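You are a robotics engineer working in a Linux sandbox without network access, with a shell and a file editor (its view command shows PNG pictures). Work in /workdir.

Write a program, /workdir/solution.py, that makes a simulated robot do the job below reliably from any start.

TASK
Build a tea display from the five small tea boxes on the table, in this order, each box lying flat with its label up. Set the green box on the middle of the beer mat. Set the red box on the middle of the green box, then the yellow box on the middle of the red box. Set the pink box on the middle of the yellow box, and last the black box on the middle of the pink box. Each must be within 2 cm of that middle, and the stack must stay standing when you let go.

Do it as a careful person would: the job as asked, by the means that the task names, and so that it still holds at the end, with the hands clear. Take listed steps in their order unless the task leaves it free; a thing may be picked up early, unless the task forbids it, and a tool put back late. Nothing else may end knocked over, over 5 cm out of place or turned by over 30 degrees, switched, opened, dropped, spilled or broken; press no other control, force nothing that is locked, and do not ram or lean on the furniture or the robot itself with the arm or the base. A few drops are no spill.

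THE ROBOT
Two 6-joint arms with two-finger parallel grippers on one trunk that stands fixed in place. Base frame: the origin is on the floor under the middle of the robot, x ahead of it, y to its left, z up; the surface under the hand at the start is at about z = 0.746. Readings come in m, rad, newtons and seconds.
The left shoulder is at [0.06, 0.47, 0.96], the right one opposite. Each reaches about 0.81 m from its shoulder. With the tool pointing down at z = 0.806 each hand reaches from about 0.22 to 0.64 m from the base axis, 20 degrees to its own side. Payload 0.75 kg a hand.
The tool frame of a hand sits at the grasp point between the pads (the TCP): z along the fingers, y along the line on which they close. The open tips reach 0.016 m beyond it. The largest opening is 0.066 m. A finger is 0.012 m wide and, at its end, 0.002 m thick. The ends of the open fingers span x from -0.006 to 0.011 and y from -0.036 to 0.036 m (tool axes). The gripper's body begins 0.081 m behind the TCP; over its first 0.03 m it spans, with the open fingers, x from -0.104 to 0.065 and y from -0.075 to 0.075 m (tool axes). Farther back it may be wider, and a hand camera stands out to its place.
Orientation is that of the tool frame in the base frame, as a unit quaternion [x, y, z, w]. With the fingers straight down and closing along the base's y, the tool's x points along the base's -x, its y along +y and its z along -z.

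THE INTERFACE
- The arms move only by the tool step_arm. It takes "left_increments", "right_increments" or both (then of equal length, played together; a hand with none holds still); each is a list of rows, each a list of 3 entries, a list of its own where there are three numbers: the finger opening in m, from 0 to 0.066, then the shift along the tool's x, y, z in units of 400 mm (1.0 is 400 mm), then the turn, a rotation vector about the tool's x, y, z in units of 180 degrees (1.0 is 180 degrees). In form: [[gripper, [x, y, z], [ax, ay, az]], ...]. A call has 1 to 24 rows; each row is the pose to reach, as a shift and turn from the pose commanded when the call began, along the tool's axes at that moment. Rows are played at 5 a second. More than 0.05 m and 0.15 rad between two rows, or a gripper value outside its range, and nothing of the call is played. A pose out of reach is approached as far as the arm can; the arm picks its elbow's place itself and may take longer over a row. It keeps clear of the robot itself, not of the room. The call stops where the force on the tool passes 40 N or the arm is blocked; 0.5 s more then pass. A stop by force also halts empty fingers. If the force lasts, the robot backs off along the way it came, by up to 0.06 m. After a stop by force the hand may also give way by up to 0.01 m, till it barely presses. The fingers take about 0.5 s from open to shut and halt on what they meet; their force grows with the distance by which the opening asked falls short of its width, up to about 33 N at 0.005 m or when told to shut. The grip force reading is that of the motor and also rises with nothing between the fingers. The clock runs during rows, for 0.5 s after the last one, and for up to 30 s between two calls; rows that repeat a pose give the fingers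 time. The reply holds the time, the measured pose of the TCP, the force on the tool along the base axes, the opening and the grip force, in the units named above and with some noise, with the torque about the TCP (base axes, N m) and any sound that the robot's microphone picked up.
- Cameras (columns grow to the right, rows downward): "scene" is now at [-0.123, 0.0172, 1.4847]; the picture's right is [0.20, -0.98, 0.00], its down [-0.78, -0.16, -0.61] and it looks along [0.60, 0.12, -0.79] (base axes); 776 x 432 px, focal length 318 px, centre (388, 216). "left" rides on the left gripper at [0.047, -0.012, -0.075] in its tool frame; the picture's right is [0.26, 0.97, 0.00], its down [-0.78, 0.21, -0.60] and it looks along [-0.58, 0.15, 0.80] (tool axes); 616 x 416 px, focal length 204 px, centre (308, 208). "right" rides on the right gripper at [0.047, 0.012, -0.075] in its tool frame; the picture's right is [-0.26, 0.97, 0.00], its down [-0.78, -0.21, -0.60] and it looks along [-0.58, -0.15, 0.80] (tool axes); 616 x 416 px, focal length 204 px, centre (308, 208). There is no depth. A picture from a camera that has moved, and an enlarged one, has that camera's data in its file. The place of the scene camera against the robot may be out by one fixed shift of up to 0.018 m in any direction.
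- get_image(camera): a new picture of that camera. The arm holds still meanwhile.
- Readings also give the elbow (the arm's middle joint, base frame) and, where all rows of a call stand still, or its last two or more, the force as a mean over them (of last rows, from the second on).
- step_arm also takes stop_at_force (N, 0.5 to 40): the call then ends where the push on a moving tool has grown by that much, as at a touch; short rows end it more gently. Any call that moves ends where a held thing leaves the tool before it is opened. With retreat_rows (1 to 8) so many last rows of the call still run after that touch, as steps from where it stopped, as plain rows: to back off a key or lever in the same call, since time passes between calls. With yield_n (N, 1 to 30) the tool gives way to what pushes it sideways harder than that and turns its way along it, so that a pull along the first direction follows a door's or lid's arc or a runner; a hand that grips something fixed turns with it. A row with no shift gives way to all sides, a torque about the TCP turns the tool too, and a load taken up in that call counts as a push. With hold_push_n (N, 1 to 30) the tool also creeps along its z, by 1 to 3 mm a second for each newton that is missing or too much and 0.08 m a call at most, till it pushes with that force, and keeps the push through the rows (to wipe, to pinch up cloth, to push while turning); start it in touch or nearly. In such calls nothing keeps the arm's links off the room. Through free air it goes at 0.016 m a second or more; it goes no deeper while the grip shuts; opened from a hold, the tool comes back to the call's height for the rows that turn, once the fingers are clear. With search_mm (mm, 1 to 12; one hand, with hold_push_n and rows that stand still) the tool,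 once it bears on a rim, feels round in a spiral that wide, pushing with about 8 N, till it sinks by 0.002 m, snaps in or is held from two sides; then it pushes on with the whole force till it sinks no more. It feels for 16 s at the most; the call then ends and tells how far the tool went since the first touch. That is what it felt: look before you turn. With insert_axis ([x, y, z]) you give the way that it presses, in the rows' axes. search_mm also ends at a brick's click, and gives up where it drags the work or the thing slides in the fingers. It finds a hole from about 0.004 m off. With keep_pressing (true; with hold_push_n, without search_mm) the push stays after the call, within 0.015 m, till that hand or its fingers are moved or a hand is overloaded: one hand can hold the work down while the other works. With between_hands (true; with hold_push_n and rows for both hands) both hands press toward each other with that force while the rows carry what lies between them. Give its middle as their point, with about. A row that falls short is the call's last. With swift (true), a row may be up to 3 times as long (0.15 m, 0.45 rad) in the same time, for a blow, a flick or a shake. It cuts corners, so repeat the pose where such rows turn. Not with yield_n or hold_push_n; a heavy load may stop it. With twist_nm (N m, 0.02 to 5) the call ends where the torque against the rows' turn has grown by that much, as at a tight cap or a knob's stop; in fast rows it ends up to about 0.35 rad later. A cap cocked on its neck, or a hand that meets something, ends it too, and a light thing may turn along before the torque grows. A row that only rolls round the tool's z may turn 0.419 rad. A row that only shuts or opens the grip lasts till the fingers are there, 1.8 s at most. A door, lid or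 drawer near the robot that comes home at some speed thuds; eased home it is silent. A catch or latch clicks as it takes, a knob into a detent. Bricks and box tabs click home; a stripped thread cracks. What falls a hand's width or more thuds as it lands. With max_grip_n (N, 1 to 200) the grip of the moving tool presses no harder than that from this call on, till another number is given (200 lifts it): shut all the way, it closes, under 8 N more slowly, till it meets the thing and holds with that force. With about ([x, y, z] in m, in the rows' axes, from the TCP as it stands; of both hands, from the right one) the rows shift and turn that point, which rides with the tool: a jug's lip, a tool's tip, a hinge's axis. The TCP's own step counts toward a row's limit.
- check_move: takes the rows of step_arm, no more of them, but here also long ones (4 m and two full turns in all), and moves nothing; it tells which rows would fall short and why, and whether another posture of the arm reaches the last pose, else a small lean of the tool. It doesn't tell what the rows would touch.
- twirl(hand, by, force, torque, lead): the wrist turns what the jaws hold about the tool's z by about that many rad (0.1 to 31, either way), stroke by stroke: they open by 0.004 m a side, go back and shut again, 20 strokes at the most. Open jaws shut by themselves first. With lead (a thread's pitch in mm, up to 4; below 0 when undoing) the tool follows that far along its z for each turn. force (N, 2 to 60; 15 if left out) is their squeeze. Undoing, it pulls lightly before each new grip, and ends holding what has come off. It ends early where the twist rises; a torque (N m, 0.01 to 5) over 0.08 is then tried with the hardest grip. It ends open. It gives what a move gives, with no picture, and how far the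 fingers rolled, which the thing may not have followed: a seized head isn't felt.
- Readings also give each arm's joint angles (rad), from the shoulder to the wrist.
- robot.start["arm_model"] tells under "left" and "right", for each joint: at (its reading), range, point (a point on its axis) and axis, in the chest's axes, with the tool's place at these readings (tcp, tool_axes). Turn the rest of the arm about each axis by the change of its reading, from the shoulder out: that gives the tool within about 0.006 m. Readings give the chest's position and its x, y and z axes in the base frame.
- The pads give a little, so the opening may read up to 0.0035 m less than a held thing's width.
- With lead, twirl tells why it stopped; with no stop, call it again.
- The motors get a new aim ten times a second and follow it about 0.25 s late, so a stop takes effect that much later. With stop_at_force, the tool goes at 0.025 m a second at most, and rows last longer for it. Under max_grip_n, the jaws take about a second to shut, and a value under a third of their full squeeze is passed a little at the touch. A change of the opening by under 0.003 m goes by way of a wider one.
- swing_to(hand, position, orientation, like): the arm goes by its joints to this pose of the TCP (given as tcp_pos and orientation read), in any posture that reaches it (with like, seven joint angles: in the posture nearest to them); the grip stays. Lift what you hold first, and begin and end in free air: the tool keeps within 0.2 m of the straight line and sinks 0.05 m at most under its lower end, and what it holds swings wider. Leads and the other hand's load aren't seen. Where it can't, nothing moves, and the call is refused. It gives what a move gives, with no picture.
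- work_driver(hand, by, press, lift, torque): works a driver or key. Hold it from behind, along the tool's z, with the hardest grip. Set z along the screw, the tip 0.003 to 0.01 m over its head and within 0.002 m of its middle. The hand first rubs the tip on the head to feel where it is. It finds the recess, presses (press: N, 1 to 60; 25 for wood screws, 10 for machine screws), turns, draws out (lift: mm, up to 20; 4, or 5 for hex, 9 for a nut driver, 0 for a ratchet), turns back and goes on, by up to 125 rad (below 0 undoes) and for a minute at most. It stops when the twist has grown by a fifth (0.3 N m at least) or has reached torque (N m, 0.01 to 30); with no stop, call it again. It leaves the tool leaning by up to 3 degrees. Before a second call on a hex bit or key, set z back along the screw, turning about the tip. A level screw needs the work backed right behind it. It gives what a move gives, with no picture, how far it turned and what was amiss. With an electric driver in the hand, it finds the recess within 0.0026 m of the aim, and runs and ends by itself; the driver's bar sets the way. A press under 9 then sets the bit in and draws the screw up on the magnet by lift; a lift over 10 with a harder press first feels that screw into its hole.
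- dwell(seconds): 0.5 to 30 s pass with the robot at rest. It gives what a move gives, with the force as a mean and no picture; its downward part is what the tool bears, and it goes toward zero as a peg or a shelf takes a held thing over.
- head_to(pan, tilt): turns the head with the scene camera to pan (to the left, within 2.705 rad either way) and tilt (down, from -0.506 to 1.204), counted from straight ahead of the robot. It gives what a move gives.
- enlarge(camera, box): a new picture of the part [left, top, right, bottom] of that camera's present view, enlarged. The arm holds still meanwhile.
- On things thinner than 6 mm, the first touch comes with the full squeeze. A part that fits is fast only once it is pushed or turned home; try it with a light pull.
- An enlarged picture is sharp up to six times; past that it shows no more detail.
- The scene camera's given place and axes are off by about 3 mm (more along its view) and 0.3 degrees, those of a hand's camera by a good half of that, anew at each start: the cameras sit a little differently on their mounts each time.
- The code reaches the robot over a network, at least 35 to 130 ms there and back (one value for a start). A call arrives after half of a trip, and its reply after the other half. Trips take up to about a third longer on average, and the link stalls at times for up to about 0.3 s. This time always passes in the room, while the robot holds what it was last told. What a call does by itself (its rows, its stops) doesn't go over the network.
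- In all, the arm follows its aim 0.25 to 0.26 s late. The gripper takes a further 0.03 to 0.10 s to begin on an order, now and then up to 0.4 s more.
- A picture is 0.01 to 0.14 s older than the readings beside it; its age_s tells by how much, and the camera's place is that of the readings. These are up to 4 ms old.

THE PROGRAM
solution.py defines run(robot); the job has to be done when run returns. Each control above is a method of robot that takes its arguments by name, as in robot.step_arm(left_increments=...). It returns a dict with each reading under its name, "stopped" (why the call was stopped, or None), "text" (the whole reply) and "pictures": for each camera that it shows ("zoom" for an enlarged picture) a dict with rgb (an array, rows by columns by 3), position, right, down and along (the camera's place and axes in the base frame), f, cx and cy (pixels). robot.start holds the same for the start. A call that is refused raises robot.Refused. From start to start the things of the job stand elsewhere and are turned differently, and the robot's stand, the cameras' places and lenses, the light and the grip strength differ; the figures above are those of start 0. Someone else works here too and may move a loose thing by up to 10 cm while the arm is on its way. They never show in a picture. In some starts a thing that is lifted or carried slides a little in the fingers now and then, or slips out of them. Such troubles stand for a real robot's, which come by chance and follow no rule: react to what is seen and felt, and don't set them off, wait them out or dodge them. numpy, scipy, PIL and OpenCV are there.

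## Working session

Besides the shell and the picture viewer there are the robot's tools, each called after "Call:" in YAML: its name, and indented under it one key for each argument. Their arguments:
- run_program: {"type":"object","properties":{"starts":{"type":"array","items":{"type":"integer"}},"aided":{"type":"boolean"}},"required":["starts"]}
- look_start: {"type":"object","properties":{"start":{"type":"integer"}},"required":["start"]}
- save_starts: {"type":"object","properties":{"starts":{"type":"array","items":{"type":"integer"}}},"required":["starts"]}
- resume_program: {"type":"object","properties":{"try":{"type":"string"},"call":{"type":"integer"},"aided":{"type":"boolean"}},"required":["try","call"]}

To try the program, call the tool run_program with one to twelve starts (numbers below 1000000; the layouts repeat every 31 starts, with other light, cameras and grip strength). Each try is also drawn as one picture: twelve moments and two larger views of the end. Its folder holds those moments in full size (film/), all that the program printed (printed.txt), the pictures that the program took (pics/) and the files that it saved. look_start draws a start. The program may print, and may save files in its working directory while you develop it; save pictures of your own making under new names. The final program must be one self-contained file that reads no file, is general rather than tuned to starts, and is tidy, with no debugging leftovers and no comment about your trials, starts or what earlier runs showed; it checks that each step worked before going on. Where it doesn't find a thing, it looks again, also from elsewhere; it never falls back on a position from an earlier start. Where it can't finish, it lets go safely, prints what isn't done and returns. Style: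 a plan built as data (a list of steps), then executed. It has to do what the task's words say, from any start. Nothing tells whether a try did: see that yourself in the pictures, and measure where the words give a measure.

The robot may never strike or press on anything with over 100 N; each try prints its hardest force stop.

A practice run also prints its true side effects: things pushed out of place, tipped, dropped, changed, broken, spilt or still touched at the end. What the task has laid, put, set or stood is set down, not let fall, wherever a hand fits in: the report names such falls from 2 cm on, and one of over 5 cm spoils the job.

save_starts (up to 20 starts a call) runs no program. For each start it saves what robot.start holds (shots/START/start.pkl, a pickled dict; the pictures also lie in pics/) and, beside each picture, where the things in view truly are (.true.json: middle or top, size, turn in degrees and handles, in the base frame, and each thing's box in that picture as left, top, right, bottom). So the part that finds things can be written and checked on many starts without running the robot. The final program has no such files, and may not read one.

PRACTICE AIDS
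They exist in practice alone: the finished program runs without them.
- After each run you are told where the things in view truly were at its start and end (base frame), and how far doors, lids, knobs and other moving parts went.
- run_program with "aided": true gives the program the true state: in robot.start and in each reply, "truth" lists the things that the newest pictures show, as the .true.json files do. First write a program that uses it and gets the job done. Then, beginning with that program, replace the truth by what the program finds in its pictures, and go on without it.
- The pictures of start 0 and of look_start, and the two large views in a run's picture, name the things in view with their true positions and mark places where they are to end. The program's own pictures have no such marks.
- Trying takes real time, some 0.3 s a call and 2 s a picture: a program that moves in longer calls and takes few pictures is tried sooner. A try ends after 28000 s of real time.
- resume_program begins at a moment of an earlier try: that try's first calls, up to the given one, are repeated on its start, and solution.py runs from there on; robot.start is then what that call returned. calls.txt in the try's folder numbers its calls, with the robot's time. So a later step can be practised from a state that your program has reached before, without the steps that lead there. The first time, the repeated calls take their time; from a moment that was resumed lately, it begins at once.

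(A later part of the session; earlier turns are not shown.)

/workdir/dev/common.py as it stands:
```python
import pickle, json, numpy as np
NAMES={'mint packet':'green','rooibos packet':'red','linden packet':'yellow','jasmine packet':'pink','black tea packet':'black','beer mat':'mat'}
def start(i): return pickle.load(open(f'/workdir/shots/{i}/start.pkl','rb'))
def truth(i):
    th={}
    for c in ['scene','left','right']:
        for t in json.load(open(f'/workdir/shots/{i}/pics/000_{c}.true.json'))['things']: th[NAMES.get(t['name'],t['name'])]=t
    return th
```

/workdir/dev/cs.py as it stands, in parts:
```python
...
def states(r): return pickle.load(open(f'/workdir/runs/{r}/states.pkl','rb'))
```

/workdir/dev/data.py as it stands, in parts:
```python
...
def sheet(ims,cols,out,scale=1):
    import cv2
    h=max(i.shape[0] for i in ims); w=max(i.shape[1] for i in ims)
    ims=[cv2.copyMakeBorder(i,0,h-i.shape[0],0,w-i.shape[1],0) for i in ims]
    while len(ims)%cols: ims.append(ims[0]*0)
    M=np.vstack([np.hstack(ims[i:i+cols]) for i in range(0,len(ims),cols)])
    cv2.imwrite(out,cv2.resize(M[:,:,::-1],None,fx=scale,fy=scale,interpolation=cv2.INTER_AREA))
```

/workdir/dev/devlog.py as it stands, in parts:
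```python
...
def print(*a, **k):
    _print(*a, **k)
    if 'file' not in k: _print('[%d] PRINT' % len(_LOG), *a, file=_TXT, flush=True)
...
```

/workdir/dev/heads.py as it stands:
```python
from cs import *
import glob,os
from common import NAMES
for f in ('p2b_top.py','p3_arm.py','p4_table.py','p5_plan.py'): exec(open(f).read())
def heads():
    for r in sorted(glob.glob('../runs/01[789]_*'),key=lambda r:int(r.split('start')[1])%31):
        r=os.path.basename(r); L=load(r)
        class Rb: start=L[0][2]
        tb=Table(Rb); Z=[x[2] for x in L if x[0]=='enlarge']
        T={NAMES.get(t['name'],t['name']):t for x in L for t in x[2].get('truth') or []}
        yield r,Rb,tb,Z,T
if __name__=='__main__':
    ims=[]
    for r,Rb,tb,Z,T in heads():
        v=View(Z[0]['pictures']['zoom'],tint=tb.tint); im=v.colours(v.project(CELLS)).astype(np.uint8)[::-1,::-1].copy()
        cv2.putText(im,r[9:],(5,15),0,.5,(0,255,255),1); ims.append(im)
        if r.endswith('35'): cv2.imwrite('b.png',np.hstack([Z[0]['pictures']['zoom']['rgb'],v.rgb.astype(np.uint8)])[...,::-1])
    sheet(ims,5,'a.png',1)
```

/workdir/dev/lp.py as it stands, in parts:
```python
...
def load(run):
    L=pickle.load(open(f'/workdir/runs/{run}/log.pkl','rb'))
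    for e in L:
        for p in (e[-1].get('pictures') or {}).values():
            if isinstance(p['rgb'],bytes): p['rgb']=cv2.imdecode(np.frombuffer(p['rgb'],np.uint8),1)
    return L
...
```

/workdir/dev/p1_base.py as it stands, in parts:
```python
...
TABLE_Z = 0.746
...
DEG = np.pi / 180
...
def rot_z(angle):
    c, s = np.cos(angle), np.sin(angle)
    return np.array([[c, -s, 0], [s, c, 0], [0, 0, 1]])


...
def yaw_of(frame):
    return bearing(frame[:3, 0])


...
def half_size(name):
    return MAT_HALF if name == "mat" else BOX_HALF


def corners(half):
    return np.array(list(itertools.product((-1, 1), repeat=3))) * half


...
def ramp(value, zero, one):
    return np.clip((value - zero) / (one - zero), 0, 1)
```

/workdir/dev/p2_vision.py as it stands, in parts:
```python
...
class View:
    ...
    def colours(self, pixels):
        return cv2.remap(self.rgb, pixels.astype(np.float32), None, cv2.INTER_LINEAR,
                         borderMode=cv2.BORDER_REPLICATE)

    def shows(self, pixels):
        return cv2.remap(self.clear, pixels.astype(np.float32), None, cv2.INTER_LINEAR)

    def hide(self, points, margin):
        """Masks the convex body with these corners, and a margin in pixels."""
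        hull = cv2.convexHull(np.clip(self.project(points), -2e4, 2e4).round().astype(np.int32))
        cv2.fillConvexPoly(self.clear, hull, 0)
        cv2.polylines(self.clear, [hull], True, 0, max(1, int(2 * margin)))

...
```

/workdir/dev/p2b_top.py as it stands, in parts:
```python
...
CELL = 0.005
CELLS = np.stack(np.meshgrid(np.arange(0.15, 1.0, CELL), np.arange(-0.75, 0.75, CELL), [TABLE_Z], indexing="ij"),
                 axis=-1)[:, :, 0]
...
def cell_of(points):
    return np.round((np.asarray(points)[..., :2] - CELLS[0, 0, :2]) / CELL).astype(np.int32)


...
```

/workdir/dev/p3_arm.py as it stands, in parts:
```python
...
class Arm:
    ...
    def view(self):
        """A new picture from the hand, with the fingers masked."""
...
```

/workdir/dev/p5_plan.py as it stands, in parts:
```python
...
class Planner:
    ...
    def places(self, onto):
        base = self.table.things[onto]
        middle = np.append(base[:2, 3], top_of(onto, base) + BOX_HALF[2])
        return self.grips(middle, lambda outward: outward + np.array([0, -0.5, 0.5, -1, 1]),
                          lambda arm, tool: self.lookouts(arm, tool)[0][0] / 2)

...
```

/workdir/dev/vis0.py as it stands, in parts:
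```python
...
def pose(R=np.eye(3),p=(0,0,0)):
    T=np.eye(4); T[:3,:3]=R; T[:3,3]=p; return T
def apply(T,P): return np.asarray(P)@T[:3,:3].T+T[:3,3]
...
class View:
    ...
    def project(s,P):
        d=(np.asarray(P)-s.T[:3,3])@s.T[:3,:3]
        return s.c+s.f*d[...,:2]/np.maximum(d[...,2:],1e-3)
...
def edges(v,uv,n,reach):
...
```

View /workdir/dev/a.png

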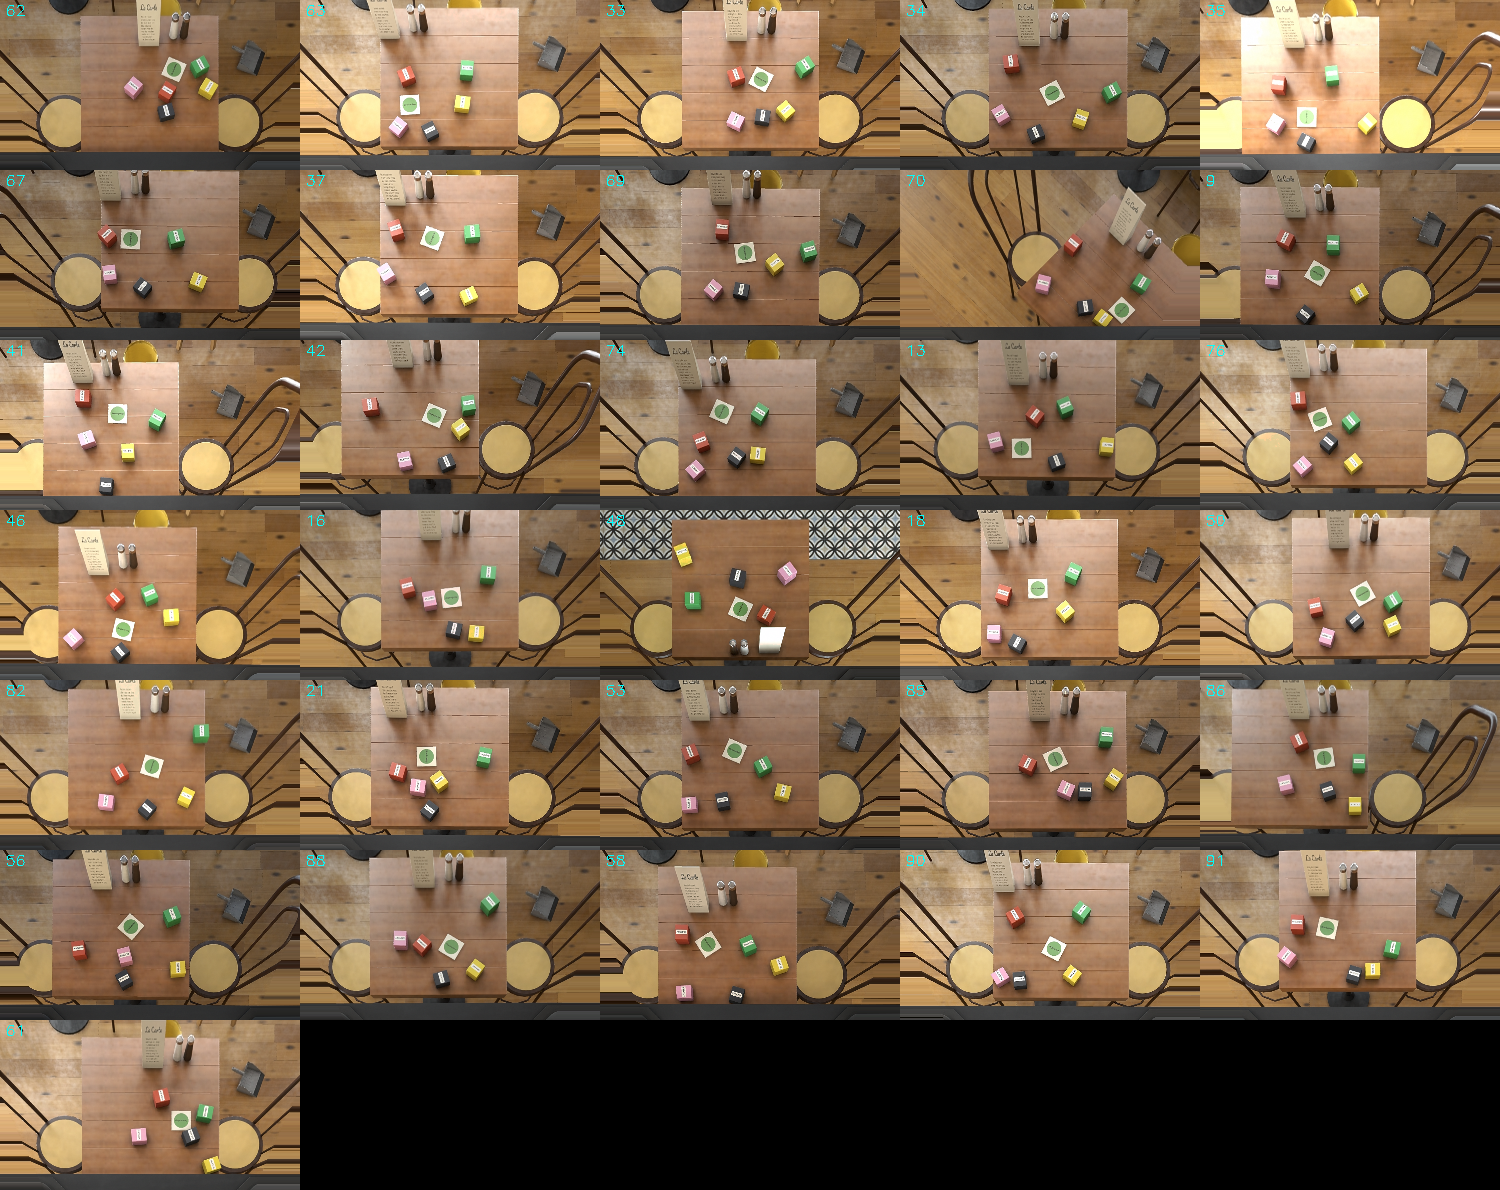

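View /workdir/dev/b.png

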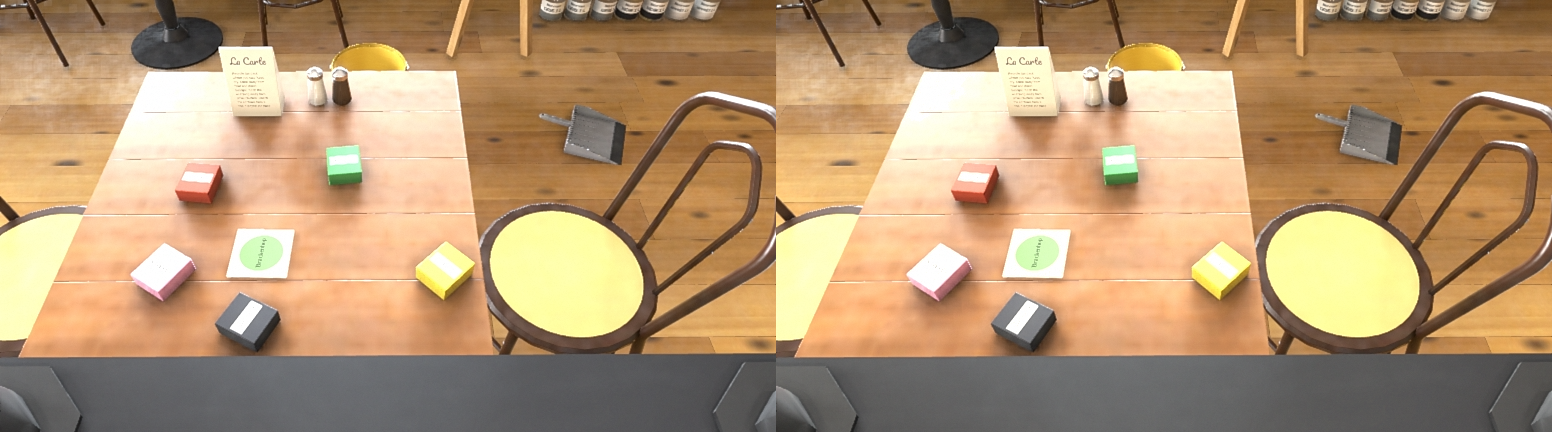

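```bash
cd /workdir/dev && cp p2b_top.py old/p2b_top_v1.py && cat > sq.py <<'E'
from heads import *
import time
PLATE=np.array([(x,y,.835) for x in (0.02,.17) for y in (-.7,.7)])
def find_square(view, places, side=0.68):
    n=int(round(side/CELL)); steps=np.arange(-n,n+1)*CELL
    middle=np.append(np.mean(places,axis=0)[:2],TABLE_Z); best=(-1,)
    grid=np.stack(np.broadcast_arrays(steps[:,None],steps,0.0),axis=-1)
    for yaw in np.arange(-45,45,1.0)*DEG:
        frame=pose(rot_z(yaw),middle); pixels=view.project(apply(frame,grid))
        level,shown=np.sqrt(view.colours(pixels)+4),view.shows(pixels)>.99
        score=0
        for axis in (0,1):
            step=norm(np.roll(level,1,axis)-np.roll(level,-1,axis),axis=2)
            wide=norm(np.roll(level,2,axis)-np.roll(level,-2,axis),axis=2)
            seen=np.roll(shown,2,axis)&np.roll(shown,-2,axis)
            line=ndimage.uniform_filter1d(np.where(seen,ramp(np.minimum(step,wide),0.3,1.3),0.3),n,1-axis)
            score=score+np.roll(line,n//2,axis)+np.roll(line,-(n//2),axis)
        local=apply(inv(frame),places)
        score=score*(abs(grid[:,:,None,:2]-local[:,:2]).max(axis=(2,3))<side/2-.015)
        i=np.unravel_index(score.argmax(),score.shape)
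        if score[i]>best[0]: best=(score[i],frame@pose(place=grid[i]))
    return best
if __name__=='__main__':
    ims=[]
    for r,Rb,tb,Z,T in heads():
        v=View(Z[0]['pictures']['zoom'],tint=tb.tint); things=states(r)[0][1]
        v.hide(PLATE,3); t0=time.time()
        s,F=find_square(v,np.array([t[:3,3] for t in things.values()]))
        print(r,'%.2f'%s,F[:2,3].round(3),round(yaw_of(F)/DEG),'%.1fs'%(time.time()-t0))
        im=v.colours(v.project(CELLS)).astype(np.uint8)
        c=cell_of(apply(F,np.array([(-1,-1,0),(-1,1,0),(1,1,0),(1,-1,0)])*.34))[:,::-1]
        cv2.polylines(im,[np.ascontiguousarray(c)],True,(0,0,255),1); im=im[::-1,::-1].copy()
        cv2.putText(im,r[9:],(5,15),0,.5,(0,255,255),1); ims.append(im)
    sheet(ims,5,'a.png',1)
E
python3 sq.py
```

```text
017_start62 2.86 [0.58 0.  ] 0 1.8s
017_start63 2.60 [ 0.59 -0.  ] -1 1.8s
017_start33 3.57 [ 0.6 -0. ] 0 1.9s
017_start34 2.54 [ 0.58 -0.04] 0 1.8s
017_start35 3.45 [0.57 0.2 ] 0 1.7s
017_start67 3.26 [ 0.65 -0.1 ] 0 1.9s
017_start37 2.82 [0.62 0.  ] 0 1.9s
017_start69 2.59 [ 0.56 -0.  ] 0 1.9s
017_start70 1.99 [ 0.4  -0.33] -45 2.0s
017_start9 2.64 [0.57 0.19] 0 1.8s
017_start41 2.91 [0.55 0.19] 0 2.0s
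017_start42 3.55 [0.66 0.2 ] 0 1.8s
018_start74 2.55 [0.56 0.01] 0 1.9s
018_start13 2.97 [0.65 0.01] 0 1.8s
018_start76 3.52 [ 0.61 -0.05] 0 1.9s
018_start46 3.29 [0.57 0.11] 0 2.0s
018_start16 2.81 [ 0.65 -0.  ] 0 2.0s
018_start48 3.21 [0.61 0.04] 0 2.0s
018_start18 3.43 [0.61 0.  ] 0 1.9s
018_start50 3.13 [ 0.61 -0.06] 0 1.9s
018_start82 3.33 [0.61 0.06] 0 2.0s
018_start21 2.43 [0.61 0.05] 0 2.4s
018_start53 2.94 [ 0.6 -0. ] 0 2.0s
018_start85 3.32 [ 0.6  -0.04] 0 1.9s
019_start86 3.17 [0.61 0.25] 0 1.9s
019_start56 3.55 [0.61 0.14] 0 2.0s
019_start88 3.48 [0.62 0.06] 0 1.9s
019_start58 2.82 [0.57 0.11] 0 1.8s
019_start90 3.54 [ 0.6  -0.06] 0 1.9s
019_start91 3.51 [0.65 0.01] 0 1.8s
019_start61 3.47 [ 0.57 -0.01] 0 1.8s
```

View /workdir/dev/a.png

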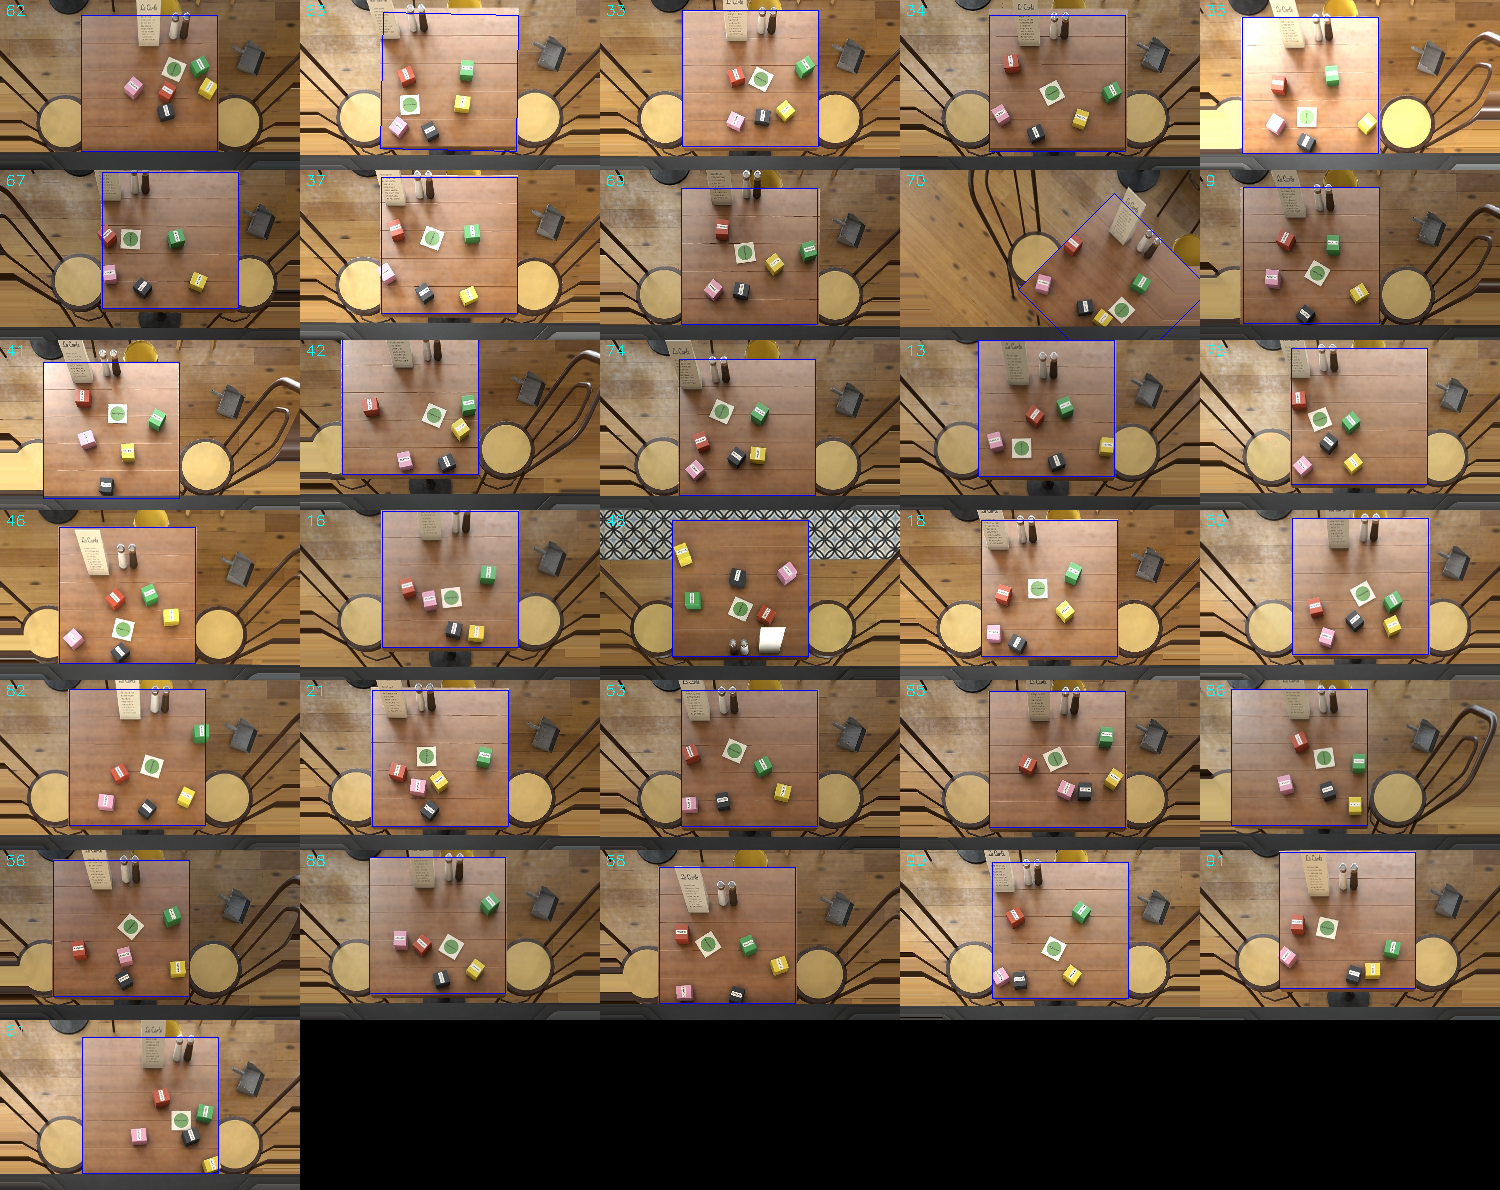

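```bash
cd /workdir/dev && cat > p2b_top.py <<'E'
# ---------------------------------------------------------------- the table top

# A block of something that the hands must not touch.
Solid = namedtuple("Solid", "pose half")

TABLE_HALF = 0.34
CELL = 0.005
TALLEST = 0.15


def level_grid(reach, cell):
    steps = np.arange(-round(reach / cell), round(reach / cell) + 1) * cell
    return np.stack(np.broadcast_arrays(steps[:, None], steps, 0.0), axis=-1)


def find_top(view, places):
    """The pose of the square table top that holds these places, by its four edges."""
    grid, half = level_grid(2 * TABLE_HALF, CELL), round(TABLE_HALF / CELL)
    found = []
    for yaw in np.arange(-45, 45) * DEG:
        frame = pose(rot_z(yaw), (*places.mean(axis=0)[:2], TABLE_Z))
        pixels = view.project(apply(frame, grid))
        level, shown, score = np.sqrt(view.colours(pixels) + 4), view.shows(pixels) > 0.99, 0
        for axis in (0, 1):
            step = np.minimum(*(norm(np.roll(level, k, axis) - np.roll(level, -k, axis), axis=2) for k in (1, 2)))
            edge = np.where(np.roll(shown, 2, axis) & np.roll(shown, -2, axis), ramp(step, 0.3, 1.3), 0.3)
            line = ndimage.uniform_filter1d(edge, 2 * half, 1 - axis)
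            score = score + np.roll(line, half, axis) + np.roll(line, -half, axis)
        for place in apply(inv(frame), places):
            score[abs(grid - place).max(axis=2) > TABLE_HALF - 0.015] = 0
        found.append((score.max(), frame @ pose(place=grid.reshape(-1, 3)[score.argmax()])))
    return max(found, key=first)[1]


def off_colour(rgb, grid, shown):
    """Where the colour departs from that of the wood, which changes smoothly."""
    red, green, blue = np.moveaxis(np.log(rgb + 8), -1, 0)
    tones = np.stack([(red - green) / 0.075, (2 * green - red - blue) / 0.1, green / 0.5], axis=-1)
    terms = np.stack([grid[..., 0] ** i * grid[..., 1] ** j for i in range(4) for j in range(4 - i)], axis=-1)
    misses = norm(tones - np.median(tones[shown], axis=0), axis=-1)
    for limit in (2, 1.5, 1, 0.7, 0.7, 0.7):
        wood = shown & (misses < limit)
        misses = norm(tones - terms @ np.linalg.lstsq(terms[wood], tones[wood], rcond=None)[0], axis=-1)
    return shown & (misses > 1)


def find_clutter(view, top):
    """What else is on the table; each thing is taken to stand upright on its near end."""
    grid = level_grid(TABLE_HALF - 0.015, CELL)
    cells, eye = apply(top, grid), view.camera[:3, 3]
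    pixels = view.project(cells)
    odd = off_colour(cv2.GaussianBlur(view.colours(pixels), (0, 0), 0.7), grid, view.shows(pixels) > 0.99)
    odd = cv2.morphologyEx(np.uint8(odd), cv2.MORPH_CLOSE, np.ones((3, 3)))
    blobs, count = ndimage.label(ndimage.binary_opening(odd, iterations=2))
    ranges, clutter = norm(cells[..., :2] - eye[:2], axis=-1), []
    for blob in (blobs == k for k in range(1, count + 1)):
        nearest, farthest = ranges[blob].min(), ranges[blob].max()
        is_cut_off = abs(grid[blob & (ranges > farthest - CELL)]).max() > grid.max() - CELL
        height = TALLEST if is_cut_off else min(TALLEST, (eye[2] - TABLE_Z) * (1 - nearest / farthest))
        middle, size, angle = cv2.minAreaRect(np.float32(cells[blob & (ranges < nearest + 0.07), :2]))
        clutter.append(Solid(pose(rot_z(angle * DEG), (*middle, TABLE_Z)), np.append(np.add(size, CELL) / 2, height)))
    return clutter
E
cat > sq.py <<'E'
from heads import *
import time
PLATE=np.array([(x,y,.835) for x in (0.02,.17) for y in (-.7,.7)])
CELLS = np.stack(np.meshgrid(np.arange(0.15, 1.0, CELL), np.arange(-0.5, 0.6, CELL), [TABLE_Z], indexing="ij"),axis=-1)[:, :, 0]
def cell_of(points): return np.round((np.asarray(points)[..., :2] - CELLS[0, 0, :2]) / CELL).astype(np.int32)
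def rect(im,F,h,col): cv2.polylines(im,[np.ascontiguousarray(cell_of(apply(F,np.array([(-1,-1,0),(-1,1,0),(1,1,0),(1,-1,0)])*h))[:,::-1])],True,col,1)
if __name__=='__main__':
    ims=[]
    try: tops=pickle.load(open('tops.pkl','rb'))
    except: tops={}
    for r,Rb,tb,Z,T in heads():
        v=View(Z[0]['pictures']['zoom'],tint=tb.tint); things=states(r)[0][1]
        v.hide(PLATE,3)
        for name, thing in things.items(): v.hide(apply(thing, corners(half_size(name) + 0.004)), 2)
        if r not in tops: tops[r]=find_top(v,np.array([t[:3,3] for t in things.values()]))
        F=tops[r]; C=find_clutter(v,F)
        im=v.colours(v.project(CELLS)).astype(np.uint8)
        rect(im,F,.34,(0,0,255))
        for c in C: rect(im,c.pose,c.half,(0,255,255) if c.half[2]>.1 else (0,255,0) if c.half[2]>.05 else (255,255,255))
        im=im[::-1,::-1].copy()
        cv2.putText(im,r[9:],(5,15),0,.5,(0,255,255),1); ims.append(im)
    pickle.dump(tops,open('tops.pkl','wb'))
    sheet(ims,7,'a.png',1.1)
E
sed -i 's/^for f in .*exec(open(f).read())$/for f in ("p2b_top.py","p3_arm.py","p4_table.py","p5_plan.py"): exec(open(f).read())/' heads.py; python3 sq.py
```

```text
(no output)
```

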